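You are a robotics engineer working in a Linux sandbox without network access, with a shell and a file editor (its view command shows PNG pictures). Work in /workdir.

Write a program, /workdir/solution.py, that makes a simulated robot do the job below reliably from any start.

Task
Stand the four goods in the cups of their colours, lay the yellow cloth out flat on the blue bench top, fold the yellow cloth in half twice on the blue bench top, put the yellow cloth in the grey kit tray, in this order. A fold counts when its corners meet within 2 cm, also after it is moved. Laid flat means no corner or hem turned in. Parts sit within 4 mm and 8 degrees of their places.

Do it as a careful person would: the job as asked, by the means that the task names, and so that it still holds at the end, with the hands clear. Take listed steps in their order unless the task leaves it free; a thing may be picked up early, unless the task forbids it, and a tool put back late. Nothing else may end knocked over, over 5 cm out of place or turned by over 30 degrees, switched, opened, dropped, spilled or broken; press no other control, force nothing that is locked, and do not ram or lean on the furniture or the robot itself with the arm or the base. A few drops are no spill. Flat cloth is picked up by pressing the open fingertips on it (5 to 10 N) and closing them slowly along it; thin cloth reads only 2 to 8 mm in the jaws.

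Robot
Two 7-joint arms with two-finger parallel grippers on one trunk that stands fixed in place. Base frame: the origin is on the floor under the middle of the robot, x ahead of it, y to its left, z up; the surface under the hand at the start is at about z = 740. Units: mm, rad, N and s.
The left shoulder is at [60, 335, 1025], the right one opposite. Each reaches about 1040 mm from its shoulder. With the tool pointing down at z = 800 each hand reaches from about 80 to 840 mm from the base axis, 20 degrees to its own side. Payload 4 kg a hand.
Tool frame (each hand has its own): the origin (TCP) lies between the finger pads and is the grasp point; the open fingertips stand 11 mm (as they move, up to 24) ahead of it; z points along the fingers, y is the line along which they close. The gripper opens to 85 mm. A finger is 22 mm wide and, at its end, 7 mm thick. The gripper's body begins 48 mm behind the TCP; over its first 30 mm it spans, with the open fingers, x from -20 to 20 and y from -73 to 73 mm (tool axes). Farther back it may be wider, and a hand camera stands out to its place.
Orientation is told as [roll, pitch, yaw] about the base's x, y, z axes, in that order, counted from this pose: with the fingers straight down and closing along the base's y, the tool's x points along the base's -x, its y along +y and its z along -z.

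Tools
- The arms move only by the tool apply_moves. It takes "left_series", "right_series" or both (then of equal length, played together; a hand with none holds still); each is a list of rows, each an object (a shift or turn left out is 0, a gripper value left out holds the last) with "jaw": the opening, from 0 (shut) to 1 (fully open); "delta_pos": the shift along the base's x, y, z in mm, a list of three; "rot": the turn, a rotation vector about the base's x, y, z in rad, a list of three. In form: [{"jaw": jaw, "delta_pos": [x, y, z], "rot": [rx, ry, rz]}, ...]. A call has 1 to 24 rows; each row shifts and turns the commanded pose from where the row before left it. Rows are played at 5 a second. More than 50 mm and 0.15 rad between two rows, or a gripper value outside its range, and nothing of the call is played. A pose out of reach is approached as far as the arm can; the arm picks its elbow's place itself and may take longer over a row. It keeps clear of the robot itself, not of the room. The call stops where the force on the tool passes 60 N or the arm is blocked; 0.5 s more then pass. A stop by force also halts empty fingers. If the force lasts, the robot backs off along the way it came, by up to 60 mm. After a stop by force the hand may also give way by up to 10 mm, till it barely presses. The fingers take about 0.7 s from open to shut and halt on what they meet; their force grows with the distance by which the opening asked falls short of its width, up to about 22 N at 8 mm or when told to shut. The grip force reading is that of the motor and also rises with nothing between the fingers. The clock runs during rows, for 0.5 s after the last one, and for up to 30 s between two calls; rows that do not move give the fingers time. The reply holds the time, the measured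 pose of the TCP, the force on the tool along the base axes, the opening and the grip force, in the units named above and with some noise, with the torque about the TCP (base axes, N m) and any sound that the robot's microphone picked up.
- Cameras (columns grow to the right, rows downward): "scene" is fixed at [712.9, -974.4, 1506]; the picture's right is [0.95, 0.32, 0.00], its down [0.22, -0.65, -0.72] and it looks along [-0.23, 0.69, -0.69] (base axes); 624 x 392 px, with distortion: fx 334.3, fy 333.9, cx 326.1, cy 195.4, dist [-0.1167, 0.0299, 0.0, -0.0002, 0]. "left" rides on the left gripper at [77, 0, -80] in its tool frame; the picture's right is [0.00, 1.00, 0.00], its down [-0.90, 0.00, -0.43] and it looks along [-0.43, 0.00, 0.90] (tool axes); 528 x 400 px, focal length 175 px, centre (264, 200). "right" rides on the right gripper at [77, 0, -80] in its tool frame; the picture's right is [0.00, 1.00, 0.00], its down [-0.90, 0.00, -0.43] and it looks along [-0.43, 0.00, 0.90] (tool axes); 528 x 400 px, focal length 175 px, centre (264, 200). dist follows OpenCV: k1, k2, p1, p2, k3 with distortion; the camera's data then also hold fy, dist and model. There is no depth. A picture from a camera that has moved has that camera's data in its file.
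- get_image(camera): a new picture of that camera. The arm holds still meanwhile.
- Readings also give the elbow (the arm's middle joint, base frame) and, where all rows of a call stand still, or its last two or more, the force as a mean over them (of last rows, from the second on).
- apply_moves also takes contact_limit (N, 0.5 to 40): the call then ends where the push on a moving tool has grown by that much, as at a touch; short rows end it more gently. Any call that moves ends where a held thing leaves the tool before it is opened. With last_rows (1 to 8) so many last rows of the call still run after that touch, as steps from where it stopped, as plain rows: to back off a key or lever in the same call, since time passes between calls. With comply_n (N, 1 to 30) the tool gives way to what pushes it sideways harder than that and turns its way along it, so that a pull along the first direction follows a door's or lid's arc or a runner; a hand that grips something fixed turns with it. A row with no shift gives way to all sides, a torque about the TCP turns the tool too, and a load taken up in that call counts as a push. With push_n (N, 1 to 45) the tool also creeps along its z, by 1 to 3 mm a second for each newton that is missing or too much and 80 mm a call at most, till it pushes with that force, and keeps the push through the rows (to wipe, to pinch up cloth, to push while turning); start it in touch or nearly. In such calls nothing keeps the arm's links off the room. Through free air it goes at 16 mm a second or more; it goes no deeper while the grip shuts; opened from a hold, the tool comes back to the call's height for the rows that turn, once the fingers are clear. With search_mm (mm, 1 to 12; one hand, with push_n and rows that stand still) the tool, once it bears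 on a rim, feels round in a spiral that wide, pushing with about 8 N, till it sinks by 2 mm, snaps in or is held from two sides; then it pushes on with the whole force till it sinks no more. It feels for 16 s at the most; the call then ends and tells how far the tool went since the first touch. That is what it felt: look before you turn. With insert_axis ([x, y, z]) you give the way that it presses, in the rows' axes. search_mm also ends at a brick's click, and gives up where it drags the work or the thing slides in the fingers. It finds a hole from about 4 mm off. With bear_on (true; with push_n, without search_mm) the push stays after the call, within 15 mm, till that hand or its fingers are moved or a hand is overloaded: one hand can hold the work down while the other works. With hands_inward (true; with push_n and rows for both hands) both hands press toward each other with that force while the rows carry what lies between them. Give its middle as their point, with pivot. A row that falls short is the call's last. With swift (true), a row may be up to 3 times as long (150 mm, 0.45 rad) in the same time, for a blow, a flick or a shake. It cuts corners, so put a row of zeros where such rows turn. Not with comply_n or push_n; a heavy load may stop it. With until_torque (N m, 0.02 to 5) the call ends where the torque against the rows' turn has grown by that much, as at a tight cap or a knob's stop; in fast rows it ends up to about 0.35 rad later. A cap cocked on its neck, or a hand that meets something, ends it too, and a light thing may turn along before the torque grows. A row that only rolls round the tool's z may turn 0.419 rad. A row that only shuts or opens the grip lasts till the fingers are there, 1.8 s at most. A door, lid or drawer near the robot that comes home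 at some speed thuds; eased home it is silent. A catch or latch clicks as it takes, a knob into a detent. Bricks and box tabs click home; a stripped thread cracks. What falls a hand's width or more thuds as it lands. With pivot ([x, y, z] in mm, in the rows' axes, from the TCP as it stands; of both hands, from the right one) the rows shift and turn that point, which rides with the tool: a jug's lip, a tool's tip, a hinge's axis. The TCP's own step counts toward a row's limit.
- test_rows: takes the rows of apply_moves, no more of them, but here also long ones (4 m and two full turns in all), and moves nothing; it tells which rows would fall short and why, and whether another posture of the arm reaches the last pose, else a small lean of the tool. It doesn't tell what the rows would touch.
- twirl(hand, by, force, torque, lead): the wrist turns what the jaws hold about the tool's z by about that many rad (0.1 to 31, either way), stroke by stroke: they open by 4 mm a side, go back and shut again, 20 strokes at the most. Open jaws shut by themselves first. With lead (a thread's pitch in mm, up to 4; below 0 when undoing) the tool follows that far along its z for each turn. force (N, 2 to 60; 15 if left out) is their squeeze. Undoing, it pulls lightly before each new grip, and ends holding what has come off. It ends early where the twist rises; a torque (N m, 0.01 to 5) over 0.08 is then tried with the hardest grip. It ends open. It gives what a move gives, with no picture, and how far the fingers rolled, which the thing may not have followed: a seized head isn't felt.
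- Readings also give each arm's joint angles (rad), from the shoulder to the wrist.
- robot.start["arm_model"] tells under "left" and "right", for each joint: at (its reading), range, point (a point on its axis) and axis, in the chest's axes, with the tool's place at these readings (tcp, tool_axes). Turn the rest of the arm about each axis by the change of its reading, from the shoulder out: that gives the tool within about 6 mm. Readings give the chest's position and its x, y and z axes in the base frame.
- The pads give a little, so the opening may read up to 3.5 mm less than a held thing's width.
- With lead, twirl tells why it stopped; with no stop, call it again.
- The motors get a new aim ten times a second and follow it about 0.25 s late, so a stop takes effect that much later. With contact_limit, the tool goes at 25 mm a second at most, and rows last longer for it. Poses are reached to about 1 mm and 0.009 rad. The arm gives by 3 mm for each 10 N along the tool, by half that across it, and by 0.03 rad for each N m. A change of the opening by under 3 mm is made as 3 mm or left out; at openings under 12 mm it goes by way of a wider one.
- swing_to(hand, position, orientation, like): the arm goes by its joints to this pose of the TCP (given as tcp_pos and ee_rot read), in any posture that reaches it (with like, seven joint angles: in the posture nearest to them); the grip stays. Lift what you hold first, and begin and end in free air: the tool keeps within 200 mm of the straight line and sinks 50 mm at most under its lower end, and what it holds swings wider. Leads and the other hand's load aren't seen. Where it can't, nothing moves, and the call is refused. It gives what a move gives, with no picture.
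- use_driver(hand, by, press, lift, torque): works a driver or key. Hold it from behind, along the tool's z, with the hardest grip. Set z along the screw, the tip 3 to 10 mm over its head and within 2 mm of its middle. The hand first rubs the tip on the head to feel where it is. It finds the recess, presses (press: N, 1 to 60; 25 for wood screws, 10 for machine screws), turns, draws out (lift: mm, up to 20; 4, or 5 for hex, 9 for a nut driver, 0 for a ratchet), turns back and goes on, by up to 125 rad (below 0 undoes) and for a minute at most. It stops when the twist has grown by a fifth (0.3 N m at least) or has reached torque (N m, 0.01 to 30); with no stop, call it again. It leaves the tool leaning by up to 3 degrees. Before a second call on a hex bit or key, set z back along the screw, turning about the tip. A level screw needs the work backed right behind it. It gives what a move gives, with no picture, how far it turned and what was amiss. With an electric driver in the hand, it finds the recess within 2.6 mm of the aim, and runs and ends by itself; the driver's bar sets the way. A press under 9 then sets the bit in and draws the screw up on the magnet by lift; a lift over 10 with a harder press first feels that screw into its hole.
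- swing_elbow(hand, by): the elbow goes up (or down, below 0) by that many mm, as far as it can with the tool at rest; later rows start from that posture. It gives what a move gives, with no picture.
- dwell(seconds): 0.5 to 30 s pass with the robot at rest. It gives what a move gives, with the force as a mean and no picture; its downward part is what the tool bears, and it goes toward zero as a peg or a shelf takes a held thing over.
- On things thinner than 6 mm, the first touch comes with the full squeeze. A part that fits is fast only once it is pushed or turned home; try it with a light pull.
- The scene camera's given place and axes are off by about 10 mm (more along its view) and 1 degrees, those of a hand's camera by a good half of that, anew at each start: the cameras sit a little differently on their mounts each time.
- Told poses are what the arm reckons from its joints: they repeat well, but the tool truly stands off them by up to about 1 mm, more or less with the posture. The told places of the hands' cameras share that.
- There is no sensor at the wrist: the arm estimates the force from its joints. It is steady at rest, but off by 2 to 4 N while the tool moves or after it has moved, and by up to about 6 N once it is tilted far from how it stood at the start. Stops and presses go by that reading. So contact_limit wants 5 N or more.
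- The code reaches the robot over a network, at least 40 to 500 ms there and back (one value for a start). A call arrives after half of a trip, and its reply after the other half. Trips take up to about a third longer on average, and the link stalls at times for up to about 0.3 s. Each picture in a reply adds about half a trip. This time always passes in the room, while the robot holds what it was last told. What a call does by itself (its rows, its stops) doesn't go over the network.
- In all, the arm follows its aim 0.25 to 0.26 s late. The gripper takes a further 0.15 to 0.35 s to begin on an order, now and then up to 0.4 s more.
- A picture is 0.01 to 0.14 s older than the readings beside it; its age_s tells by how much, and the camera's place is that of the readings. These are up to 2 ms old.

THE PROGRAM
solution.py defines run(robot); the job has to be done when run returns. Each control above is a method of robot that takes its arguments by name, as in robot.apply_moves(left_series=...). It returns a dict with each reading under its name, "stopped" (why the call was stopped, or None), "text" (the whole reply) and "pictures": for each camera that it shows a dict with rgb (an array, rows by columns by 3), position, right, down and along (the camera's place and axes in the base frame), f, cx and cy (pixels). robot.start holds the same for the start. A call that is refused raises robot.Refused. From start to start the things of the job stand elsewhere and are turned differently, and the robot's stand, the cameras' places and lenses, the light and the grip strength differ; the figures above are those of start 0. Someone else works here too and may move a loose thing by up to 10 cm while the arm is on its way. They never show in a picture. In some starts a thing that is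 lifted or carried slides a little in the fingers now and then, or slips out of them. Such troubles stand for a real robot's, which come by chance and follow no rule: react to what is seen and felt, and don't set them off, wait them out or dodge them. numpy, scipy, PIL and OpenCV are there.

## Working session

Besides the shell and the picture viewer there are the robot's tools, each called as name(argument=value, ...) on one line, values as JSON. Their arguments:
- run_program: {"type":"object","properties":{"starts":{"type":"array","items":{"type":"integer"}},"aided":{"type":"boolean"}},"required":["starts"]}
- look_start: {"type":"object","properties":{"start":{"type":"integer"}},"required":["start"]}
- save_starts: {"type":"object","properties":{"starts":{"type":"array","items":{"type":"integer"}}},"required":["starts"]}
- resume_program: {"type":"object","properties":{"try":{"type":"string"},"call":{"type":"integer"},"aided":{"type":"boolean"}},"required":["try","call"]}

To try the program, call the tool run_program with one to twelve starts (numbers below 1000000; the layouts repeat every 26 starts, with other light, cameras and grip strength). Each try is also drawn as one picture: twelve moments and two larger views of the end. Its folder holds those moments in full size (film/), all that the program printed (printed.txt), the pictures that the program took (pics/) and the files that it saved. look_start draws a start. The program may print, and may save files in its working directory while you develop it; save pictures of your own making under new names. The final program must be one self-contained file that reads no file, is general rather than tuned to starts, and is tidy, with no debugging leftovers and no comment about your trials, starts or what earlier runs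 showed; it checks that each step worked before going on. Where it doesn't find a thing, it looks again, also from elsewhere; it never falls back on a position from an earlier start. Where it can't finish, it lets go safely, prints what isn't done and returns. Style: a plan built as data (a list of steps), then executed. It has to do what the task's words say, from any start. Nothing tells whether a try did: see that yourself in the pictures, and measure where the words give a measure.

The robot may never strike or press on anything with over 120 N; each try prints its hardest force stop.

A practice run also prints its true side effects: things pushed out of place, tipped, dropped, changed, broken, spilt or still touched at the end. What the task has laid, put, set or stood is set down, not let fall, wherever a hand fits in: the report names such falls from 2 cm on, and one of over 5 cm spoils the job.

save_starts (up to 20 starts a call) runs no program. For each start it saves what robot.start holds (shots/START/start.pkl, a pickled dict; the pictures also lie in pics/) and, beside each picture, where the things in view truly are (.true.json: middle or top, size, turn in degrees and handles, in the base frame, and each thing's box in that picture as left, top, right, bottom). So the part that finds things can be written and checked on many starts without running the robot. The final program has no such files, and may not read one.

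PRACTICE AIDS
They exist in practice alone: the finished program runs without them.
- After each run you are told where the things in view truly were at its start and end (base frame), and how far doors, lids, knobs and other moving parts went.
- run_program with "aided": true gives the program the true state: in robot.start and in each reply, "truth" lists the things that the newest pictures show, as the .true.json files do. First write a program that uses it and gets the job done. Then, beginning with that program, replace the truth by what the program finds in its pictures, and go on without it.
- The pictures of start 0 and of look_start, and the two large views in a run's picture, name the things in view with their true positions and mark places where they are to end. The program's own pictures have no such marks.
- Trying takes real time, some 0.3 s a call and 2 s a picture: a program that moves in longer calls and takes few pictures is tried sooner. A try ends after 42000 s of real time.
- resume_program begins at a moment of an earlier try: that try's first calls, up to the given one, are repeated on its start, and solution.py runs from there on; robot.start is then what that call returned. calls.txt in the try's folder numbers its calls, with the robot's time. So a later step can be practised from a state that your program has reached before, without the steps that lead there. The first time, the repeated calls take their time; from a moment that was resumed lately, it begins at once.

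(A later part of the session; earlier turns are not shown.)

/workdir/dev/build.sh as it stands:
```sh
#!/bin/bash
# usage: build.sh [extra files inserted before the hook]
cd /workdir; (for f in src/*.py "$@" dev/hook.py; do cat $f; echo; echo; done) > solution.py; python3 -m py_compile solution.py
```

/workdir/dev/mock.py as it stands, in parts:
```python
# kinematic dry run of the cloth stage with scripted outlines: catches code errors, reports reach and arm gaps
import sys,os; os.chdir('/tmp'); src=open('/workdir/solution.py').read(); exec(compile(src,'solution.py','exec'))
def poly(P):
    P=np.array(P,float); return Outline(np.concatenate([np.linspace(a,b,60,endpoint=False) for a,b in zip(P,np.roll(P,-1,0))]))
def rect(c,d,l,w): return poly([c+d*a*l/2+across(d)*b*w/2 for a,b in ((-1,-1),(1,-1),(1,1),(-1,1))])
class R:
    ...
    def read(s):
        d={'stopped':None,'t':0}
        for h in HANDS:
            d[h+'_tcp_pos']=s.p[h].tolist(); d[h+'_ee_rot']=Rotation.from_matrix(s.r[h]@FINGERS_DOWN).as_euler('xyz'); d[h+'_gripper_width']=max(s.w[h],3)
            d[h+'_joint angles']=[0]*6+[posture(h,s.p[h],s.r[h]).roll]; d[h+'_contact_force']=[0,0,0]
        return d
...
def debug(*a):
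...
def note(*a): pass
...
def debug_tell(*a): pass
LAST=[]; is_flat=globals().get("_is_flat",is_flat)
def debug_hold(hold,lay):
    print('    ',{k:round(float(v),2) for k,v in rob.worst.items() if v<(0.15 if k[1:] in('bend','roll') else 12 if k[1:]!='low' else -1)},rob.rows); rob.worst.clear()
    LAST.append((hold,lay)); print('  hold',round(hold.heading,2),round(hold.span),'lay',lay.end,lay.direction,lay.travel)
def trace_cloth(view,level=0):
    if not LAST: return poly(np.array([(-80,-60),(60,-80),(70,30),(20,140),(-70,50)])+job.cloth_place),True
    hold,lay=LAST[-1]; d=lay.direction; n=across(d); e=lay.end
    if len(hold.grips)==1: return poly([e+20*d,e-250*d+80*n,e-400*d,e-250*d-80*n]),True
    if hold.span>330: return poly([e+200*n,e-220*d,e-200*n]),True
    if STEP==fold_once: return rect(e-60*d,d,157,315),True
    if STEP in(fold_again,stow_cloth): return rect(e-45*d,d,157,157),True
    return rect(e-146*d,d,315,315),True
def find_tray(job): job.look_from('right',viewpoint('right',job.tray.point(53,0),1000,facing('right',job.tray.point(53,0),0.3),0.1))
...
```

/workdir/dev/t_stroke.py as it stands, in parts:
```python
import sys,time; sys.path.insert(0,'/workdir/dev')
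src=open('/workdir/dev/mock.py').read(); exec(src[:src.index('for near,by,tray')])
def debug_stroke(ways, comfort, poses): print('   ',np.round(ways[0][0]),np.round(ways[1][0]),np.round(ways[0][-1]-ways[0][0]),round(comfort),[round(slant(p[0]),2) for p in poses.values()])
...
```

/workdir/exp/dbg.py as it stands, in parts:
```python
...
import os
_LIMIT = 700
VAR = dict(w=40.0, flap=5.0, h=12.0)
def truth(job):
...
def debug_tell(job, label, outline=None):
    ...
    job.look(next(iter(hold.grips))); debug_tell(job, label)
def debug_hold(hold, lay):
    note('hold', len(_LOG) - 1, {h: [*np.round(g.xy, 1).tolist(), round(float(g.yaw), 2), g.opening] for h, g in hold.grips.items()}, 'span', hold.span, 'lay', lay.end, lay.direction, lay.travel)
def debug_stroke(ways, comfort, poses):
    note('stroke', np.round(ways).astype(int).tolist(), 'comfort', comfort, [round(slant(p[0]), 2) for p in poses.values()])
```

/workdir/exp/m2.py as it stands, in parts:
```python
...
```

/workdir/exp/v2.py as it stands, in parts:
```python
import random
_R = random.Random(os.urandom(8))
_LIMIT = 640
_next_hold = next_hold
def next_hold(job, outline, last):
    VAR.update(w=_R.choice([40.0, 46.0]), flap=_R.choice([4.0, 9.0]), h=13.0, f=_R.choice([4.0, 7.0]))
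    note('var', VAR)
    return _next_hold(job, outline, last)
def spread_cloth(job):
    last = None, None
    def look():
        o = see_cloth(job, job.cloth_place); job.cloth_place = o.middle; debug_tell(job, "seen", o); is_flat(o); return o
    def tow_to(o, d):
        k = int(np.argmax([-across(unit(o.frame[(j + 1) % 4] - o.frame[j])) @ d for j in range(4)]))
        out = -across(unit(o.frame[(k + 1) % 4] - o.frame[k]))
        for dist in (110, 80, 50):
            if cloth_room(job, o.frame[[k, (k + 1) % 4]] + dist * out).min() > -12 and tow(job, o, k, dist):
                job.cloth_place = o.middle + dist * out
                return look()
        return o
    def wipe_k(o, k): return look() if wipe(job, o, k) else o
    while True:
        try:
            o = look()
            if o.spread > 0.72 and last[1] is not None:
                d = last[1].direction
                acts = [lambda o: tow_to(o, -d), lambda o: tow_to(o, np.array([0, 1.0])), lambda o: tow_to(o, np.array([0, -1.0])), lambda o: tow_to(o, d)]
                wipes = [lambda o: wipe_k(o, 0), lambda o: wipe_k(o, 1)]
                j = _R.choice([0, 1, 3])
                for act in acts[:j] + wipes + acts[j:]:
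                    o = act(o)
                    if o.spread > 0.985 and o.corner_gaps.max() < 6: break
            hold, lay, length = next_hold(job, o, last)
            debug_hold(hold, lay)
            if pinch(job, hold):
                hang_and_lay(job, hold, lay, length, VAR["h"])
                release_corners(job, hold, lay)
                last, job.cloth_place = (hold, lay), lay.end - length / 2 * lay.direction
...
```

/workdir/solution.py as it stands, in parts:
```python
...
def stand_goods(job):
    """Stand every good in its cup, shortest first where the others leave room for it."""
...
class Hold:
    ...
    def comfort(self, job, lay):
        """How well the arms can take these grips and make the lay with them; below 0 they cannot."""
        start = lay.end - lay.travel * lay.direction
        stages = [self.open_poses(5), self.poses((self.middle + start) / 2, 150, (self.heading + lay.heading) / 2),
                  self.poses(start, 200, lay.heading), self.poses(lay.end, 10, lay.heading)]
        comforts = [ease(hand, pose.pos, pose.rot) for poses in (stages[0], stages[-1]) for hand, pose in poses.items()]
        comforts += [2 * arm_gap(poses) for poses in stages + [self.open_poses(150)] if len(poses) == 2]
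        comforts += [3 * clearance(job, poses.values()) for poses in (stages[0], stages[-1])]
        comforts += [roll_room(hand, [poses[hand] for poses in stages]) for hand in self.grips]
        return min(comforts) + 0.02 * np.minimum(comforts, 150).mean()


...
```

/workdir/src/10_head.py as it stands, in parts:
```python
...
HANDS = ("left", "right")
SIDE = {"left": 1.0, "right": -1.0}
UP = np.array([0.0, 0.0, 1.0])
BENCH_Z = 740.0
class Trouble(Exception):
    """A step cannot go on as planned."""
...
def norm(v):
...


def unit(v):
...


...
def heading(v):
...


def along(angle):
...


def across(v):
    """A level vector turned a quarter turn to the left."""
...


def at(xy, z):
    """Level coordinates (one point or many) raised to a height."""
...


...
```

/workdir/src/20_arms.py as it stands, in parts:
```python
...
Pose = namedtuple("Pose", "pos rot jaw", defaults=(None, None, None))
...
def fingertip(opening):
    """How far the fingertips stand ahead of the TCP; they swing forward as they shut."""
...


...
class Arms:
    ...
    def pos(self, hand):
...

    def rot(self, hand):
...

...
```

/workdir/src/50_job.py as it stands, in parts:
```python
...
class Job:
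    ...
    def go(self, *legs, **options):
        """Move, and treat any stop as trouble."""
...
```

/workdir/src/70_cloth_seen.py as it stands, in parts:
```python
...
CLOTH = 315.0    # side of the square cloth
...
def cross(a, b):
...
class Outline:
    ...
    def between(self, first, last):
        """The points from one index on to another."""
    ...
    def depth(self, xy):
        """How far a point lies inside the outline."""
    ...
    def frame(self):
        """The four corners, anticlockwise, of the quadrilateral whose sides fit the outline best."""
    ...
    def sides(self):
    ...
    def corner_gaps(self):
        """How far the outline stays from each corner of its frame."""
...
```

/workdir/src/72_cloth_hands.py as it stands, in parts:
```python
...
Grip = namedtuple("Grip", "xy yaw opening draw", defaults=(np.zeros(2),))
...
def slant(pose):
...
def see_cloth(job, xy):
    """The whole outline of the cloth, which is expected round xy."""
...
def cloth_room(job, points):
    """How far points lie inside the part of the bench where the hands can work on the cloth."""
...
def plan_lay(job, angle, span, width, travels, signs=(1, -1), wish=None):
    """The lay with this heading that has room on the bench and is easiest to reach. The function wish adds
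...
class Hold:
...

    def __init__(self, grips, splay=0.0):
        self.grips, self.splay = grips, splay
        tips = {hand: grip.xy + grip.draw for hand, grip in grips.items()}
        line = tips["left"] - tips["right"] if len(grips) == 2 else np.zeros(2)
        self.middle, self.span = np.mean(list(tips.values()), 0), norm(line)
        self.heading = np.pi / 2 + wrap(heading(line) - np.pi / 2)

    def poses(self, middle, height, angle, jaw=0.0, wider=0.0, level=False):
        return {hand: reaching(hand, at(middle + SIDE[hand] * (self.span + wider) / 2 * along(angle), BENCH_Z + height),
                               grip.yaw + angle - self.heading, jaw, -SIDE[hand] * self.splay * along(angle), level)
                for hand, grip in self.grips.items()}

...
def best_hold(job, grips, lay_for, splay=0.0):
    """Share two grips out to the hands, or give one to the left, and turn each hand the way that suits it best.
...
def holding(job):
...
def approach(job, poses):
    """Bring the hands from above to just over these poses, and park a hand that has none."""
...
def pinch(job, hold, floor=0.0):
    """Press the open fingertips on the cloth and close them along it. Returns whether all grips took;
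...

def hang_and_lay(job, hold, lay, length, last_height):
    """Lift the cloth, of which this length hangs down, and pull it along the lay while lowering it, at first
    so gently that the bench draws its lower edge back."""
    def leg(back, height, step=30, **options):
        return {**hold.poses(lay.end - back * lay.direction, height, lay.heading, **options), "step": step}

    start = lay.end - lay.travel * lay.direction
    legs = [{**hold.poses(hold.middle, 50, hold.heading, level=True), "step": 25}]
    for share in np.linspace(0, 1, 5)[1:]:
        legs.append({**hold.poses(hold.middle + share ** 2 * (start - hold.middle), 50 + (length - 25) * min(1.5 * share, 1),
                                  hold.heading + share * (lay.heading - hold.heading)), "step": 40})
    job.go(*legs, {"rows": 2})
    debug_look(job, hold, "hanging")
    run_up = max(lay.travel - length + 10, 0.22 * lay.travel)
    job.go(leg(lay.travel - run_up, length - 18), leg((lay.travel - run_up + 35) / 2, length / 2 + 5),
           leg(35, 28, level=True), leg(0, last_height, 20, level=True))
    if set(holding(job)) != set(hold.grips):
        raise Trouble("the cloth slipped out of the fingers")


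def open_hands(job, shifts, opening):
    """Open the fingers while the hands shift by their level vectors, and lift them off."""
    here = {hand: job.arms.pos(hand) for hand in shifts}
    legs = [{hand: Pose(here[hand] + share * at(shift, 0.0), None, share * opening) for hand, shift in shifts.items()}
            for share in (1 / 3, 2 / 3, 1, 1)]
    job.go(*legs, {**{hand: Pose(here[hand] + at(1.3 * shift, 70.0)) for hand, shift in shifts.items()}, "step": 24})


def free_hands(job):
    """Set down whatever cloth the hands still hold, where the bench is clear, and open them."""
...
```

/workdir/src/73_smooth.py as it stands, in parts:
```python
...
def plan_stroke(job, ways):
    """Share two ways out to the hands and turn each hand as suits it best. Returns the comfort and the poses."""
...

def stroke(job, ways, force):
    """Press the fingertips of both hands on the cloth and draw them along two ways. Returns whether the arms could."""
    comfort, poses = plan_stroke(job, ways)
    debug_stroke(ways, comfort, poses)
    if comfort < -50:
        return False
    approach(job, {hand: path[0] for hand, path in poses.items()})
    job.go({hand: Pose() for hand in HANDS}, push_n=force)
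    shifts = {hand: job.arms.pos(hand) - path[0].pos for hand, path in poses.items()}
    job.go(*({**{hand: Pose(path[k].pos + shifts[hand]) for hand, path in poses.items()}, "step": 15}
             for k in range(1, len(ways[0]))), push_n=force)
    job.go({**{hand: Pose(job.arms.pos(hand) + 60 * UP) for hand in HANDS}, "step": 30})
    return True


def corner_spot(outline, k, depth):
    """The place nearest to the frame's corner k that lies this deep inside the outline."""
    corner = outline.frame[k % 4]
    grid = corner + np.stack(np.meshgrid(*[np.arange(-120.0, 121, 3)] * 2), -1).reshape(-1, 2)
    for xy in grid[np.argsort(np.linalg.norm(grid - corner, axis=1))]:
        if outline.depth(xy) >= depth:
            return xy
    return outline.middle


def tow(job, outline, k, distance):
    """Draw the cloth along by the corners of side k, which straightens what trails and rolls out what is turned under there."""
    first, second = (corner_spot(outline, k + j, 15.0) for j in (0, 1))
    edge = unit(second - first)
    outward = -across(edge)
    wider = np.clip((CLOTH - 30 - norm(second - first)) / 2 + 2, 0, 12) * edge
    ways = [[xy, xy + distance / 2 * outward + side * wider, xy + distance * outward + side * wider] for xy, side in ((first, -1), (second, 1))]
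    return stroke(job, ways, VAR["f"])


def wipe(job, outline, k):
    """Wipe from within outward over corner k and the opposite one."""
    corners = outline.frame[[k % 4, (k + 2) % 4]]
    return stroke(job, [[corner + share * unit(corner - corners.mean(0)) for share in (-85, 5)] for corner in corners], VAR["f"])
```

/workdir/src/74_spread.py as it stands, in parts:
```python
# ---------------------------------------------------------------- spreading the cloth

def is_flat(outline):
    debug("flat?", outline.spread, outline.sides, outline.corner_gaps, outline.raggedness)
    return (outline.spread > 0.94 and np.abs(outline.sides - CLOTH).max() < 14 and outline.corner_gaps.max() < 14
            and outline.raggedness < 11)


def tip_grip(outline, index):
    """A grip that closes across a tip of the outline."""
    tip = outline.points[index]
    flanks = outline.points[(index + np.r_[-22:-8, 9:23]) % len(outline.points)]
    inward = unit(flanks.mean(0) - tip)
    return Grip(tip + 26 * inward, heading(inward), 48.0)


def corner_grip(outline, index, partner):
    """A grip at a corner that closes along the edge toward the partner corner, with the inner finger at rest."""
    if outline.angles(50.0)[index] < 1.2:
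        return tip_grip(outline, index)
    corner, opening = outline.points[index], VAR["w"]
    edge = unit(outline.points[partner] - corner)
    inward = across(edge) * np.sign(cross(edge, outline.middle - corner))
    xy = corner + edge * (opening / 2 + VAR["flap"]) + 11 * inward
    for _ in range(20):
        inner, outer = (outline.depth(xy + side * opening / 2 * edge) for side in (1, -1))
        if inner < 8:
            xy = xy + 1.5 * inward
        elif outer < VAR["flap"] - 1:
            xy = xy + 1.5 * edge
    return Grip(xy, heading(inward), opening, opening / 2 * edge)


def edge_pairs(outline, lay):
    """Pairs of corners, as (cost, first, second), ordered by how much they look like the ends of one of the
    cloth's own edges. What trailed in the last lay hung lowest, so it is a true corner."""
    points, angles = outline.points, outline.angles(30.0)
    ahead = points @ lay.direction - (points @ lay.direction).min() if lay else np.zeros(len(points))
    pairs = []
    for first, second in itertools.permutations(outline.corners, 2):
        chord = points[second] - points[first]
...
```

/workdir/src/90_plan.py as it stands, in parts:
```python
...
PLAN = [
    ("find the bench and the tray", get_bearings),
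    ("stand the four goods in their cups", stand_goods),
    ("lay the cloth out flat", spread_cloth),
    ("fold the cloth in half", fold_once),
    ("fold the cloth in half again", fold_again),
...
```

View /workdir/view/a.png

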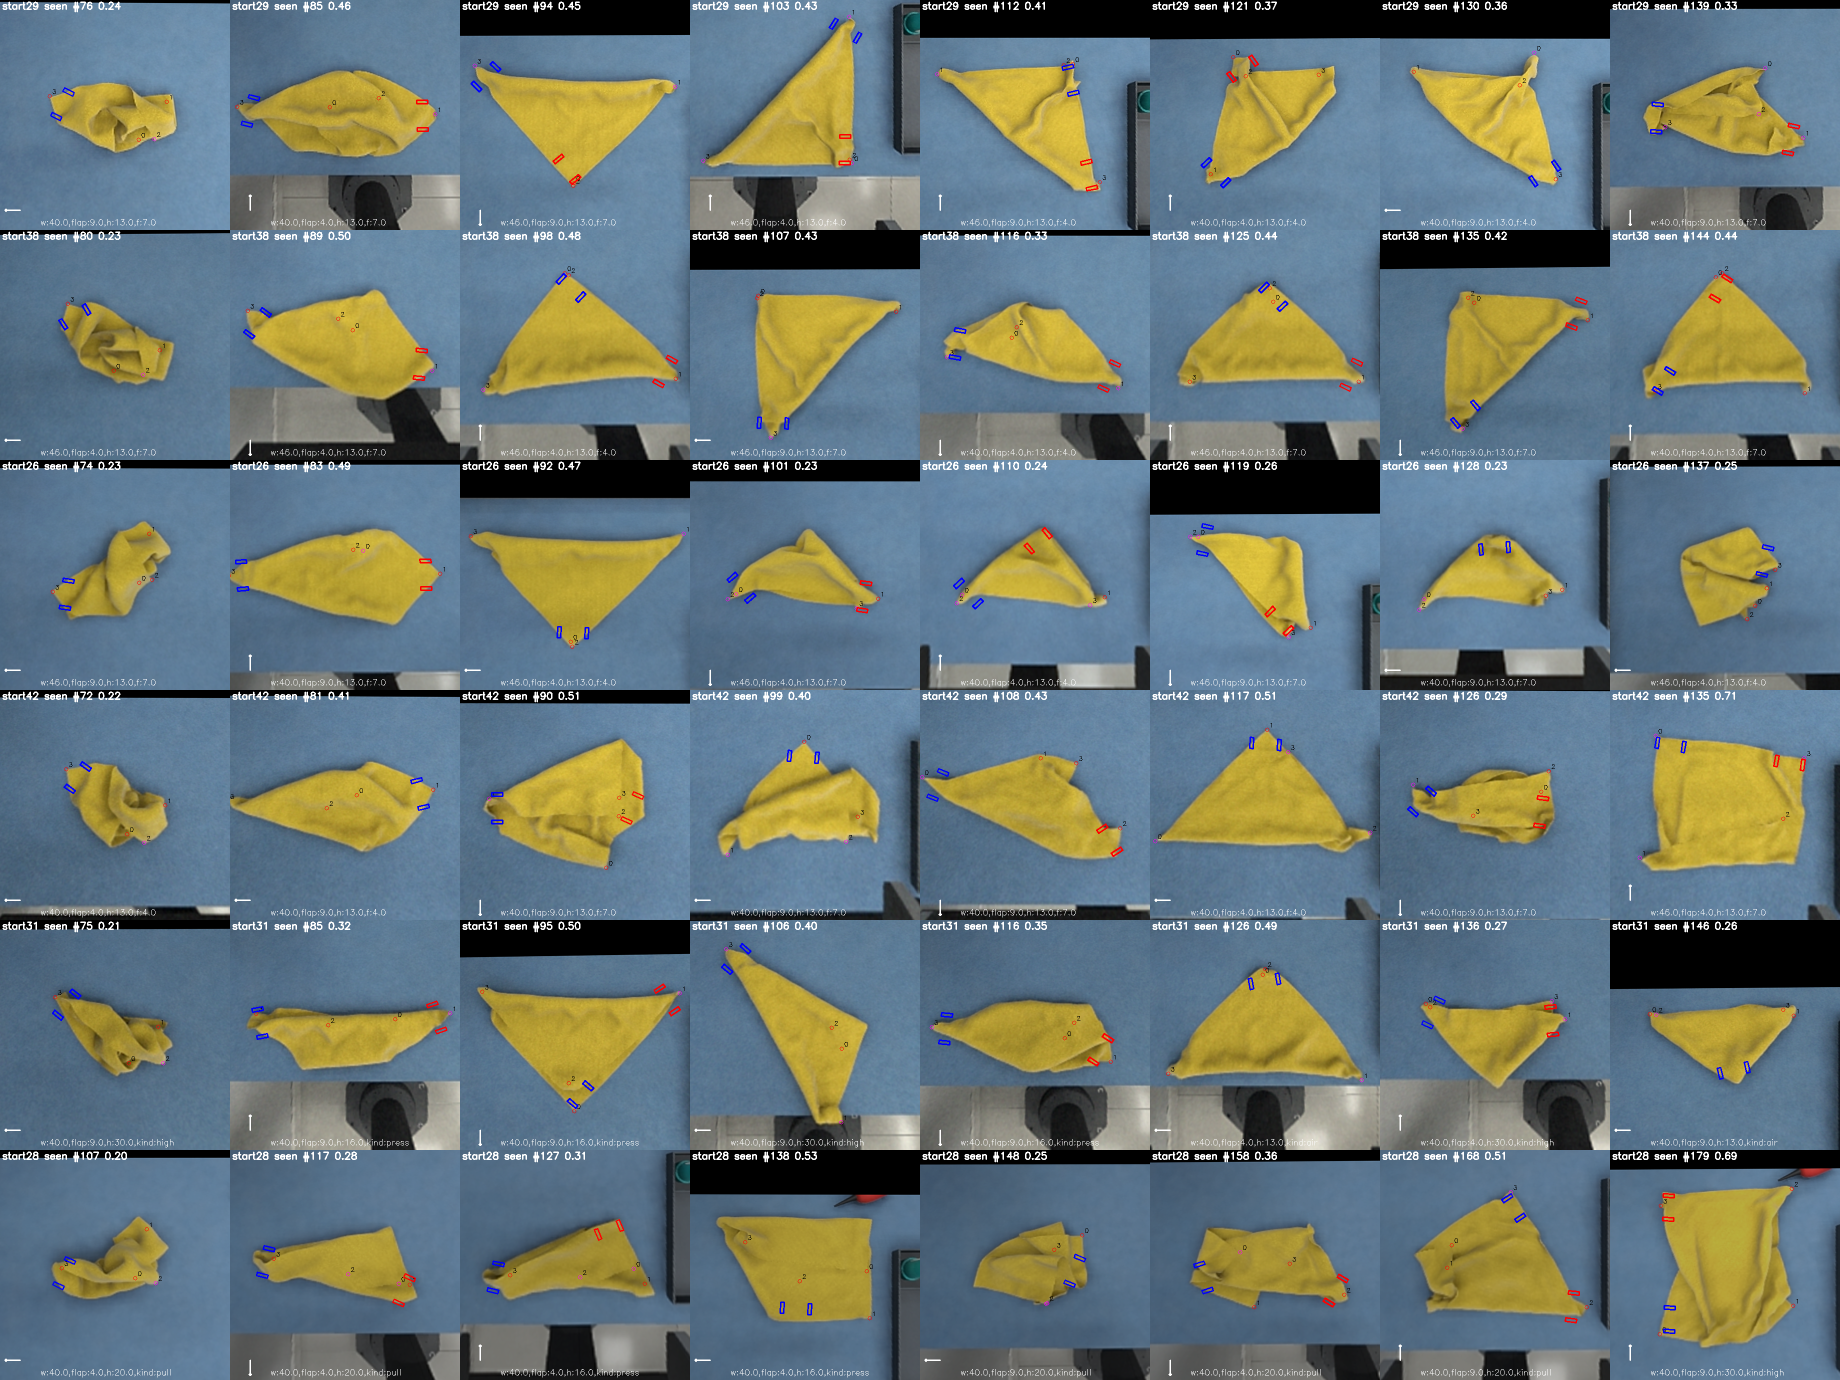

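```bash
cd /workdir && cp -r src src_ctx5 && python3 - <<'EOF'
import re
p='src/72_cloth_hands.py'; s=open(p).read()
s=s.replace('''    def __init__(self, grips, splay=0.0):
        self.grips, self.splay = grips, splay
''','''    def __init__(self, grips, splay=0.0):
        self.grips, self.splay, self.slack = grips, splay, 0.0
''')
s=s.replace('''at(middle + SIDE[hand] * (self.span + wider) / 2 * along(angle), BENCH_Z + height)''','''at(middle + SIDE[hand] * (self.span + self.slack + wider) / 2 * along(angle), BENCH_Z + height)''')
a=s.index('def hang_and_lay'); b=s.index('def open_hands')
s=s[:a]+'''def hang_and_lay(job, hold, lay, length, last_height):
    """Lift the cloth, of which this length hangs down, and pull it along the lay while lowering it, at first
    so gently that the bench draws its lower edge back."""
    def leg(back, height, step=25, **options):
        return {**hold.poses(lay.end - back * lay.direction, height, lay.heading, **options), "step": step}

    start = lay.end - lay.travel * lay.direction
    legs = [{**hold.poses(hold.middle, 50, hold.heading, wider=-hold.slack, level=True), "step": 25}]
    for share in np.linspace(0, 1, 5)[1:]:
        legs.append({**hold.poses(hold.middle + share ** 2 * (start - hold.middle), 50 + (length - 35) * min(1.5 * share, 1),
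                                  hold.heading + share * (lay.heading - hold.heading), wider=(share - 1) * hold.slack), "step": 40})
    job.go(*legs, {"rows": 4})
    debug_look(job, hold, "hanging")
    knee = 0.7 * length
    back = min(1.15 * knee, 0.62 * lay.travel)
    job.go(leg(back, knee), leg((back + 25) / 2, knee / 2 + 14), leg(25, last_height + 14, level=True), leg(0, last_height, 15, level=True))
    if set(holding(job)) != set(hold.grips):
        raise Trouble("the cloth slipped out of the fingers")


'''+s[b:]
open(p,'w').write(s)

p='src/73_smooth.py'; s=open(p).read()
s=s[:s.index('def stroke(job')]+'''def corner_spot(outline, k, depth):
    """The place nearest to the frame's corner k that lies this deep inside the outline."""
    corner = outline.frame[k % 4]
    grid = corner + np.stack(np.meshgrid(*[np.arange(-120.0, 121, 3)] * 2), -1).reshape(-1, 2)
    for xy in grid[np.argsort(np.linalg.norm(grid - corner, axis=1))]:
        if outline.depth(xy) >= depth:
            return xy
    return outline.middle


def plan_tow(job, outline, k):
    """Poses for both hands that draw the cloth away by the corners of side k, or None if there is no room for it."""
    first, second = (corner_spot(outline, k + j, 15.0) for j in (0, 1))
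    edge = unit(second - first)
    outward = -across(edge)
    wider = np.clip((CLOTH - 35 - norm(second - first)) / 2, 0, 10) * edge
    for distance in (90.0, 65.0, 40.0):
        if cloth_room(job, outline.frame[[k, (k + 1) % 4]] + distance * outward).min() > -12:
            comfort, poses = plan_stroke(job, [[xy, xy + distance / 2 * outward + side * wider, xy + distance * outward + side * wider]
                                               for xy, side in ((first, -1), (second, 1))])
            if comfort > -50:
                return poses
    return None


def tow(job, poses):
    """Press the shut fingertips on two corners and draw the cloth along, which straightens all that trails."""
    arms = job.arms
    debug_stroke(poses)
    approach(job, {hand: path[0] for hand, path in poses.items()})
    job.go({**{hand: Pose() for hand in HANDS}, "rows": 3}, push_n=4.5)
    shifts = {hand: arms.pos(hand) - path[0].pos for hand, path in poses.items()}
    job.go(*({**{hand: Pose(path[k].pos + shifts[hand]) for hand, path in poses.items()}, "step": 12} for k in (1, 2)), push_n=4.5)
    job.go({**{hand: Pose(arms.pos(hand) + 60 * UP) for hand in HANDS}, "step": 20})
    job.cloth_place = job.cloth.middle + (poses["left"][-1].pos - poses["left"][0].pos)[:2]
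'''
open(p,'w').write(s)

open('src/74_spread.py','w').write('''# ---------------------------------------------------------------- spreading the cloth

# One lift and lay: by a "tip" alone, by the two ends of the "length", or by the corners of an "edge".
Lift = namedtuple("Lift", "kind hold lay length")


def unevenness(outline):
    """Below 1 for a cloth that lies flat, with no corner or hem turned in."""
    debug("flat?", outline.spread, outline.sides, outline.corner_gaps, outline.raggedness)
    return max((1 - outline.spread) / 0.045, (CLOTH - outline.sides.min()) / 15, outline.corner_gaps.max() / 10,
               outline.raggedness / 8)


def tip_grip(outline, index):
    """A grip that closes across a tip of the outline."""
    tip = outline.points[index]
    flanks = outline.points[(index + np.r_[-22:-8, 9:23]) % len(outline.points)]
    inward = unit(flanks.mean(0) - tip)
    return Grip(tip + 26 * inward, heading(inward), 48.0)


def flank_grip(outline, index, partner, opening):
    """A grip on the edge beside a tip, on the side that lies farther from the line to the partner tip."""
    points = outline.points
    flanks = [points[(index + way * np.array([26, 36, 46])) % len(points)][::way] for way in (1, -1)]
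    axis = unit(points[partner] - points[index])
    before, place, after = max(flanks, key=lambda flank: abs(cross(axis, flank[1] - points[index])))
    inward = across(unit(after - before))
    return Grip(place + 12 * inward, heading(inward), opening)


def corner_grip(outline, index, partner, opening):
    """A grip at a corner that closes along the edge toward the partner corner, with the inner finger at rest."""
    if outline.angles(50.0)[index] < 1.2:
        return tip_grip(outline, index)
    corner = outline.points[index]
    edge = unit(outline.points[partner] - corner)
    inward = across(edge) * np.sign(cross(edge, outline.middle - corner))
    xy = corner + edge * (opening / 2 + VAR["flap"]) + 11 * inward
    for _ in range(20):
        inner, outer = (outline.depth(xy + side * opening / 2 * edge) for side in (1, -1))
        if inner < 8:
            xy = xy + 1.5 * inward
        elif outer < min(VAR["flap"] - 1, 6):
            xy = xy + 1.5 * edge
    return Grip(xy, heading(inward), opening, opening / 2 * edge)


def edge_pairs(outline, last):
    """Pairs of corners, as (cost, first, second), ordered by how much they look like the ends of one of the
    cloth's own edges. What trailed in the last lay hung lowest, so it is a true corner."""
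    points, angles = outline.points, outline.angles(30.0)
    ahead = points @ last.lay.direction - (points @ last.lay.direction).min() if last else np.zeros(len(points))
    pairs = []
    for first, second in itertools.permutations(outline.corners, 2):
        chord = points[second] - points[first]
        offsets = cross(outline.between(first, second) - points[first], unit(chord))
        if 190 < norm(chord) < 345 and offsets.max() < 70:
            cost = max(CLOTH - 5 - norm(chord), 3 * (norm(chord) - CLOTH - 8), 0) / 25 + offsets.max() / 12 - offsets.min() / 25
            cost += np.maximum(np.abs(angles[[first, second]] - np.pi / 2) - 0.2, 0).sum() / (0.5 if outline.spread > 0.6 else 1.0)
            pairs.append((cost + min(ahead[first], ahead[second]) / (40 if outline.spread > 0.85 else 15), first, second))
    return sorted(pairs)


def lift_by_two(job, outline, kind, grips):
    """The lift by two grips, laid sideways on with the cloth's body trailing, or None if the arms cannot make it."""
    def lay_for(hold):
        body = cross(along(hold.heading), outline.middle - hold.middle)
        signs = [-np.sign(body)] if abs(body) > 40 else [1, -1]
        return plan_lay(job, np.pi / 2, hold.span, max(hold.span, CLOTH), [460, 430, 400, 370, 340], signs)

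    hold, lay, comfort = best_hold(job, grips, lay_for)
    debug("comfort", comfort)
    return Lift(kind, hold, lay, 295 * min(1.0, 295 / hold.span)) if comfort > 0 else None


def lift_by_edge(job, outline, last, limit, opening):
    for cost, first, second in edge_pairs(outline, last)[:3]:
        debug("pair", cost, outline.points[first].round(), outline.points[second].round())
        grips = [corner_grip(outline, first, second, opening), corner_grip(outline, second, first, opening)]
        lift = cost < limit and lift_by_two(job, outline, "edge", grips)
        if lift:
            lift.hold.slack = np.clip(CLOTH - 8 - norm(outline.points[first] - outline.points[second]), 0, 14)
            return lift
    return None


def lift_by_length(job, outline, last, opening):
    """One grip is taken beside the blunter end, so that the two free corners do not come to lie on each other."""
    points = outline.points
    distances = np.linalg.norm(points[:, None] - points, axis=2)
    ends = np.unravel_index(distances.argmax(), distances.shape)
    if distances.max() < 290:
        return None
    if last and last.kind == "tip":
        sharp, blunt = sorted(ends, key=lambda end: -points[end] @ last.lay.direction)
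    else:
        sharp, blunt = sorted(ends, key=lambda end: outline.angles(60.0)[end])
    second = flank_grip(outline, blunt, sharp, opening) if distances.max() > 350 else tip_grip(outline, blunt)
    return lift_by_two(job, outline, "length", [tip_grip(outline, sharp), second])


def lift_by_tip(job, outline, last):
    points = outline.points
    reach = np.linalg.norm(points - outline.middle, axis=1) - 12 * outline.angles(24.0)
    if last and last.kind == "tip":
        reach -= points @ last.lay.direction
    hold, lay, _ = best_hold(job, [tip_grip(outline, np.argmax(reach))], lambda _: plan_lay(job, 0.0, 0.0, 220, [490, 450, 410], [1]))
    return Lift("tip", hold, lay, 410.0)


def next_lift(job, outline, history, opening):
    """Choose how to lift the cloth next. Hung from one tip, it shows a true corner; hung by its length, a second
    one next to it; hung by these two, it opens."""
    last = history[-1] if history else None
    kinds = [lift.kind for lift in history]
    open_enough = outline.spread > 0.56 and kinds[-6:] != ["edge"] * 6 or outline.spread > 0.8
    lift = lift_by_edge(job, outline, last, 9.0 if open_enough or kinds[-1:] == ["length"] else 1.2 if kinds[-1:] != ["edge"] else 0.0, opening)
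    if not lift and kinds[-1:] != ["length"] and "tip" in kinds[-3:]:
        lift = lift_by_length(job, outline, last, opening)
    return lift or lift_by_tip(job, outline, last)


def release_corners(job, lift):
    shifts = {hand: SIDE[hand] * norm(grip.draw) * along(lift.lay.heading) for hand, grip in lift.hold.grips.items()}
    open_hands(job, shifts, 56.0)


def look_at_cloth(job):
    job.cloth = see_cloth(job, job.cloth_place)
    job.cloth_place = job.cloth.middle
    debug_tell(job, "seen", job.cloth)
    return job.cloth


def smooth_cloth(job, direction, tolerance):
    """Tow the laid cloth back, then to the sides and forward, while that may help. Returns whether it lies flat."""
    for way in (-direction, across(direction), -across(direction), direction):
        outline = job.cloth
        if outline.spread < 0.72 or unevenness(outline) < tolerance:
            break
        k = int(np.argmax(cross(way, np.roll(outline.frame, -1, 0) - outline.frame)))
        poses = outline.corner_gaps[[k, (k + 1) % 4]].max() < VAR["gap"] and plan_tow(job, outline, k)
        if poses:
            tow(job, poses)
            look_at_cloth(job)
    return unevenness(job.cloth) < tolerance


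def spread_cloth(job):
    """Lift and lay the cloth, each time by better corners, and smooth it until it lies flat."""
    history, misses = [], 0
    for attempt in range(30):
        try:
            outline = look_at_cloth(job)
            if smooth_cloth(job, history[-1].lay.direction if history else along(0.0), VAR["tol"]):
                return
            lift = next_lift(job, job.cloth, history, (VAR["w"] if job.cloth.spread > 0.56 else 32.0) + 5 * min(misses, 4))
            debug_hold(lift.hold, lift.lay, lift.kind)
            if not pinch(job, lift.hold):
                misses += 1
                continue
            hang_and_lay(job, lift.hold, lift.lay, lift.length, VAR["h"])
            release_corners(job, lift)
            history, misses, job.cloth_place = history + [lift], 0, lift.lay.end - lift.length / 2 * lift.lay.direction
        except Trouble as trouble:
            note(f"The cloth needs another try: {trouble}.")
            free_hands(job)
            history, misses = [], misses + 1
    raise Trouble("the cloth does not lie flat")
''')
p='exp/dbg.py'; s=open(p).read()
s=s.replace("VAR = dict(w=40.0, flap=5.0, h=12.0)","VAR = dict(w=40.0, flap=5.0, h=12.0, tol=1.0, gap=24.0)")
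s=s.replace("def debug_hold(hold, lay):","def debug_hold(hold, lay, kind='fold'):").replace("lay.direction, lay.travel)","lay.direction, lay.travel, kind, 'slack', hold.slack)")
s=s[:s.index('def debug_stroke')]+'''def debug_stroke(poses):
    note('stroke', [[(p.pos + p.rot[:, 2] * fingertip(0.0))[:2].round().astype(int).tolist() for p in path] for path in poses.values()], 'comfort', 0, [round(slant(p[0]), 2) for p in poses.values()])
def soft_goods(job):
    try: stand_goods(job)
    except Trouble as t: note('goods failed', t)
PLAN[1] = ('goods', soft_goods)
'''
open(p,'w').write(s)
open('exp/v3.py','w').write('''import random
_R = random.Random(os.urandom(8))
_LIMIT = 720
VAR['tol'] = 0.0
_next_lift = next_lift
def next_lift(job, outline, history, opening):
    kind = _R.choice(['air', 'press', 'press', 'press', 'inward'])
    flap = _R.choice([5.0, 12.0, 20.0]) if kind == 'press' else 5.0
    if outline.spread < 0.56: kind, flap = 'air', 5.0
    VAR.update(flap=flap, kind=kind, h=flap + 8)
    note('var', dict(kind=kind, flap=flap, w=opening))
    return _next_lift(job, outline, history, opening)
_release = release_corners
def release_corners(job, lift):
    hold, lay = lift.hold, lift.lay
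    if lift.kind != 'edge' or VAR['kind'] == 'air': return _release(job, lift)
    def pose(height, wider, jaw=0.0): return hold.poses(lay.end, height, lay.heading, jaw, wider, True)
    tilt = 11 * np.sin(max(slant(p) for p in pose(0, 0).values()))
    line = at(along(lay.heading), 0.0)
    if VAR['kind'] == 'press':
        inward = VAR['flap'] + 5
        job.go({**pose(2.5 + tilt, -2 * inward), 'rows': 4})
        job.go({**{h: Pose() for h in HANDS}, 'rows': 3}, push_n=5.0)
        here = {h: job.arms.pos(h) for h in HANDS}
        w = {h: min(g.opening, 40.0) for h, g in hold.grips.items()}
        job.go(*({h: Pose(here[h] + SIDE[h] * line * (a * w[h] / 2 + b * inward), None, a * w[h]) for h in HANDS}
                 for a, b in ((0, 0.5), (0.33, 1), (0.66, 1), (1, 1), (1, 1), (1, 1))), push_n=5.0)
        job.go({**{h: Pose(job.arms.pos(h) + 70 * UP) for h in HANDS}, 'step': 24})
    if VAR['kind'] == 'inward':
        job.go({**pose(3 + tilt, -16), 'rows': 3})
        here = {h: job.arms.pos(h) for h in HANDS}
        job.go(*({h: Pose(here[h] - SIDE[h] * line * a + z * UP, None, j) for h in HANDS} for a, z, j in ((7, 0, 14), (14, 0, 28), (14, 0, 28), (22, 4, 28), (32, 12, 28), (36, 40, 28), (30, 70, 28))))
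_smooth = smooth_cloth
def smooth_cloth(job, direction, tolerance):
    _smooth(job, direction, 0.9); return False
def debug_look(job, hold, label): pass
''')
p='dev/mock.py'; s=open(p).read()
s=s.replace("def debug_hold(hold,lay):","def debug_stroke(*a): print('  tow',{k:round(float(v),2) for k,v in rob.worst.items() if v<(0.15 if k[1:] in('bend','roll') else 12 if k[1:]!='low' else -1)})\ndef debug_hold(hold,lay,kind=''):").replace("print('  hold',","print('  hold',kind,").replace('; is_flat=globals().get("_is_flat",is_flat)','; smooth_cloth=globals().get("_smooth",smooth_cloth); VAR["tol"]=1.0')
s=s.replace("if hold.span>330: return poly([e+200*n,e-220*d,e-200*n]),True","if hold.span>300: return poly([e+180*n,e-240*d-15*n,e-50*d-230*n,e-180*n]),True")
s=s.replace("    return rect(e-146*d,d,315,315),True","    CNT[0]+=1\n    return rect(e-146*d,d,*((315,315) if CNT[0]%7==0 else (300,300))),True").replace("LAST=[];","LAST=[]; CNT=[0];")
open(p,'w').write(s)
EOF
dev/build.sh exp/dbg.py exp/v3.py && time python3 dev/mock.py 2>&1 | cut -c1-150 | head -120
```

```text
Bench(near=216, far=794, right=-604, left=494)
     {} 7
  hold tip 0.0 0 lay [465. 320.] [-0.  1.] 490
       comfort -97.57535856938732
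     {} 108
  hold tip 0.0 0 lay [465. 320.] [-0.  1.] 490
       comfort -97.57535856938732
     {} 199
  hold tip 0.0 0 lay [465. 320.] [-0.  1.] 490
       comfort -97.57535856938732
     {} 290
  hold tip 0.0 0 lay [465. 320.] [-0.  1.] 490
       comfort -97.57535856938732
     {} 381
  hold tip 0.0 0 lay [465. 320.] [-0.  1.] 490
       comfort -97.57535856938732
     {} 472
  hold tip 0.0 0 lay [465. 320.] [-0.  1.] 490
       comfort -97.57535856938732
     {} 563
  hold tip 0.0 0 lay [465. 320.] [-0.  1.] 490
       comfort -97.57535856938732
     {} 654
  hold tip 0.0 0 lay [465. 320.] [-0.  1.] 490
       comfort -97.57535856938732
     {} 745
  hold tip 0.0 0 lay [465. 320.] [-0.  1.] 490
       comfort -97.57535856938732
     {} 836
  hold tip 0.0 0 lay [465. 320.] [-0.  1.] 490
       comfort -97.57535856938732
     {} 927
  hold tip 0.0 0 lay [465. 320.] [-0.  1.] 490
       comfort -97.57535856938732
     {} 1018
  hold tip 0.0 0 lay [465. 320.] [-0.  1.] 490
       comfort -97.57535856938732
     {} 1109
  hold tip 0.0 0 lay [465. 320.] [-0.  1.] 490
       comfort -97.57535856938732
     {} 1200
  hold tip 0.0 0 lay [465. 320.] [-0.  1.] 490
       comfort -97.57535856938732
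     {} 1291
  hold tip 0.0 0 lay [465. 320.] [-0.  1.] 490
       comfort -97.57535856938732
     {} 1382
  hold tip 0.0 0 lay [465. 320.] [-0.  1.] 490
       comfort -97.57535856938732
     {} 1473
  hold tip 0.0 0 lay [465. 320.] [-0.  1.] 490
       comfort -97.57535856938732
     {} 1564
  hold tip 0.0 0 lay [465. 320.] [-0.  1.] 490
       comfort -97.57535856938732
     {} 1655
  hold tip 0.0 0 lay [465. 320.] [-0.  1.] 490
       comfort -97.57535856938732
     {} 1746
  hold tip 0.0 0 lay [465. 320.] [-0.  1.] 490
       comfort -97.57535856938732
     {} 1837
  hold tip 0.0 0 lay [465. 320.] [-0.  1.] 490
       comfort -97.57535856938732
     {} 1928
  hold tip 0.0 0 lay [465. 320.] [-0.  1.] 490
       comfort -97.57535856938732
     {} 2019
  hold tip 0.0 0 lay [465. 320.] [-0.  1.] 490
       comfort -97.57535856938732
     {} 2110
  hold tip 0.0 0 lay [465. 320.] [-0.  1.] 490
       comfort -97.57535856938732
     {} 2201
  hold tip 0.0 0 lay [465. 320.] [-0.  1.] 490
       comfort -97.57535856938732
     {} 2292
  hold tip 0.0 0 lay [465. 320.] [-0.  1.] 490
       comfort -97.57535856938732
     {} 2383
  hold tip 0.0 0 lay [465. 320.] [-0.  1.] 490
       comfort -97.57535856938732
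     {} 2474
  hold tip 0.0 0 lay [465. 320.] [-0.  1.] 490
       comfort -97.57535856938732
     {} 2565
  hold tip 0.0 0 lay [465. 320.] [-0.  1.] 490
       comfort -97.57535856938732
     {} 2656
  hold tip 0.0 0 lay [465. 320.] [-0.  1.] 490
Traceback (most recent call last):
  File "/workdir/dev/mock.py", line 53, in <module>
    for title,STEP in [p[:2] for p in PLAN[2:]]: STEP(job)
                                                 ~~~~^^^^^
  File "solution.py", line 1890, in spread_cloth
Trouble: the cloth does not lie flat
real	0m13.661s
user	0m12.516s
sys	0m0.537s
```

```bash
cd /workdir && sed -e 's/^        return min(comforts) + 0.02/        print("C", np.round(comforts), np.round([g.yaw for g in self.grips.values()],2), lay.end, lay.direction, lay.travel, [g.xy for g in self.grips.values()])\n&/' solution.py > /tmp/s2.py && sed 's#/workdir/solution.py#/tmp/s2.py#' dev/mock.py > /tmp/m2.py && python3 /tmp/m2.py 2>&1 | head -12 | cut -c1-250
```

```text
Bench(near=216, far=794, right=-604, left=494)
C [ 39.  40. 236. 141. 133.] [-1.75] [465. 320.] [-0.  1.] 490 [array([471.34, 288.27])]
C [ 39.  40. 273. 260. 247.] [1.39] [465. 320.] [-0.  1.] 490 [array([471.34, 288.27])]
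     {} 7
  hold tip 0.0 0 lay [465. 320.] [-0.  1.] 490
C [ 35.   5.  42.  22. 365. 365. 365. 365. 365. 169. -48. 152. -99.] [-1.57  0.49] [715.   0.] [ 1. -0.] 370 [array([464.94, 311.54]), array([441.29, -10.05])]
C [  35.   78.   42.   42.  365.  365.  365.  365.  365.  169. -135.  152.  529.] [-1.57  3.63] [715.   0.] [ 1. -0.] 370 [array([464.94, 311.54]), array([441.29, -10.05])]
C [ 35.   5.  42.  22. 305. 304. 304. 304. 305. 273. -48. 287. -99.] [1.57 0.49] [715.   0.] [ 1. -0.] 370 [array([464.94, 311.54]), array([441.29, -10.05])]
C [  35.   78.   42.   42.  285.  285.  285.  285.  285.  273. -135.  287.  529.] [1.57 3.63] [715.   0.] [ 1. -0.] 370 [array([464.94, 311.54]), array([441.29, -10.05])]
       comfort -97.57535856938732
C [106.  40. 265. 273. 284.] [1.57] [465. 320.] [-0.  1.] 490 [array([465.11, -52.47])]
C [106.  40. 419. 144.  96.] [4.71] [465. 320.] [-0.  1.] 490 [array([465.11, -52.47])]
```

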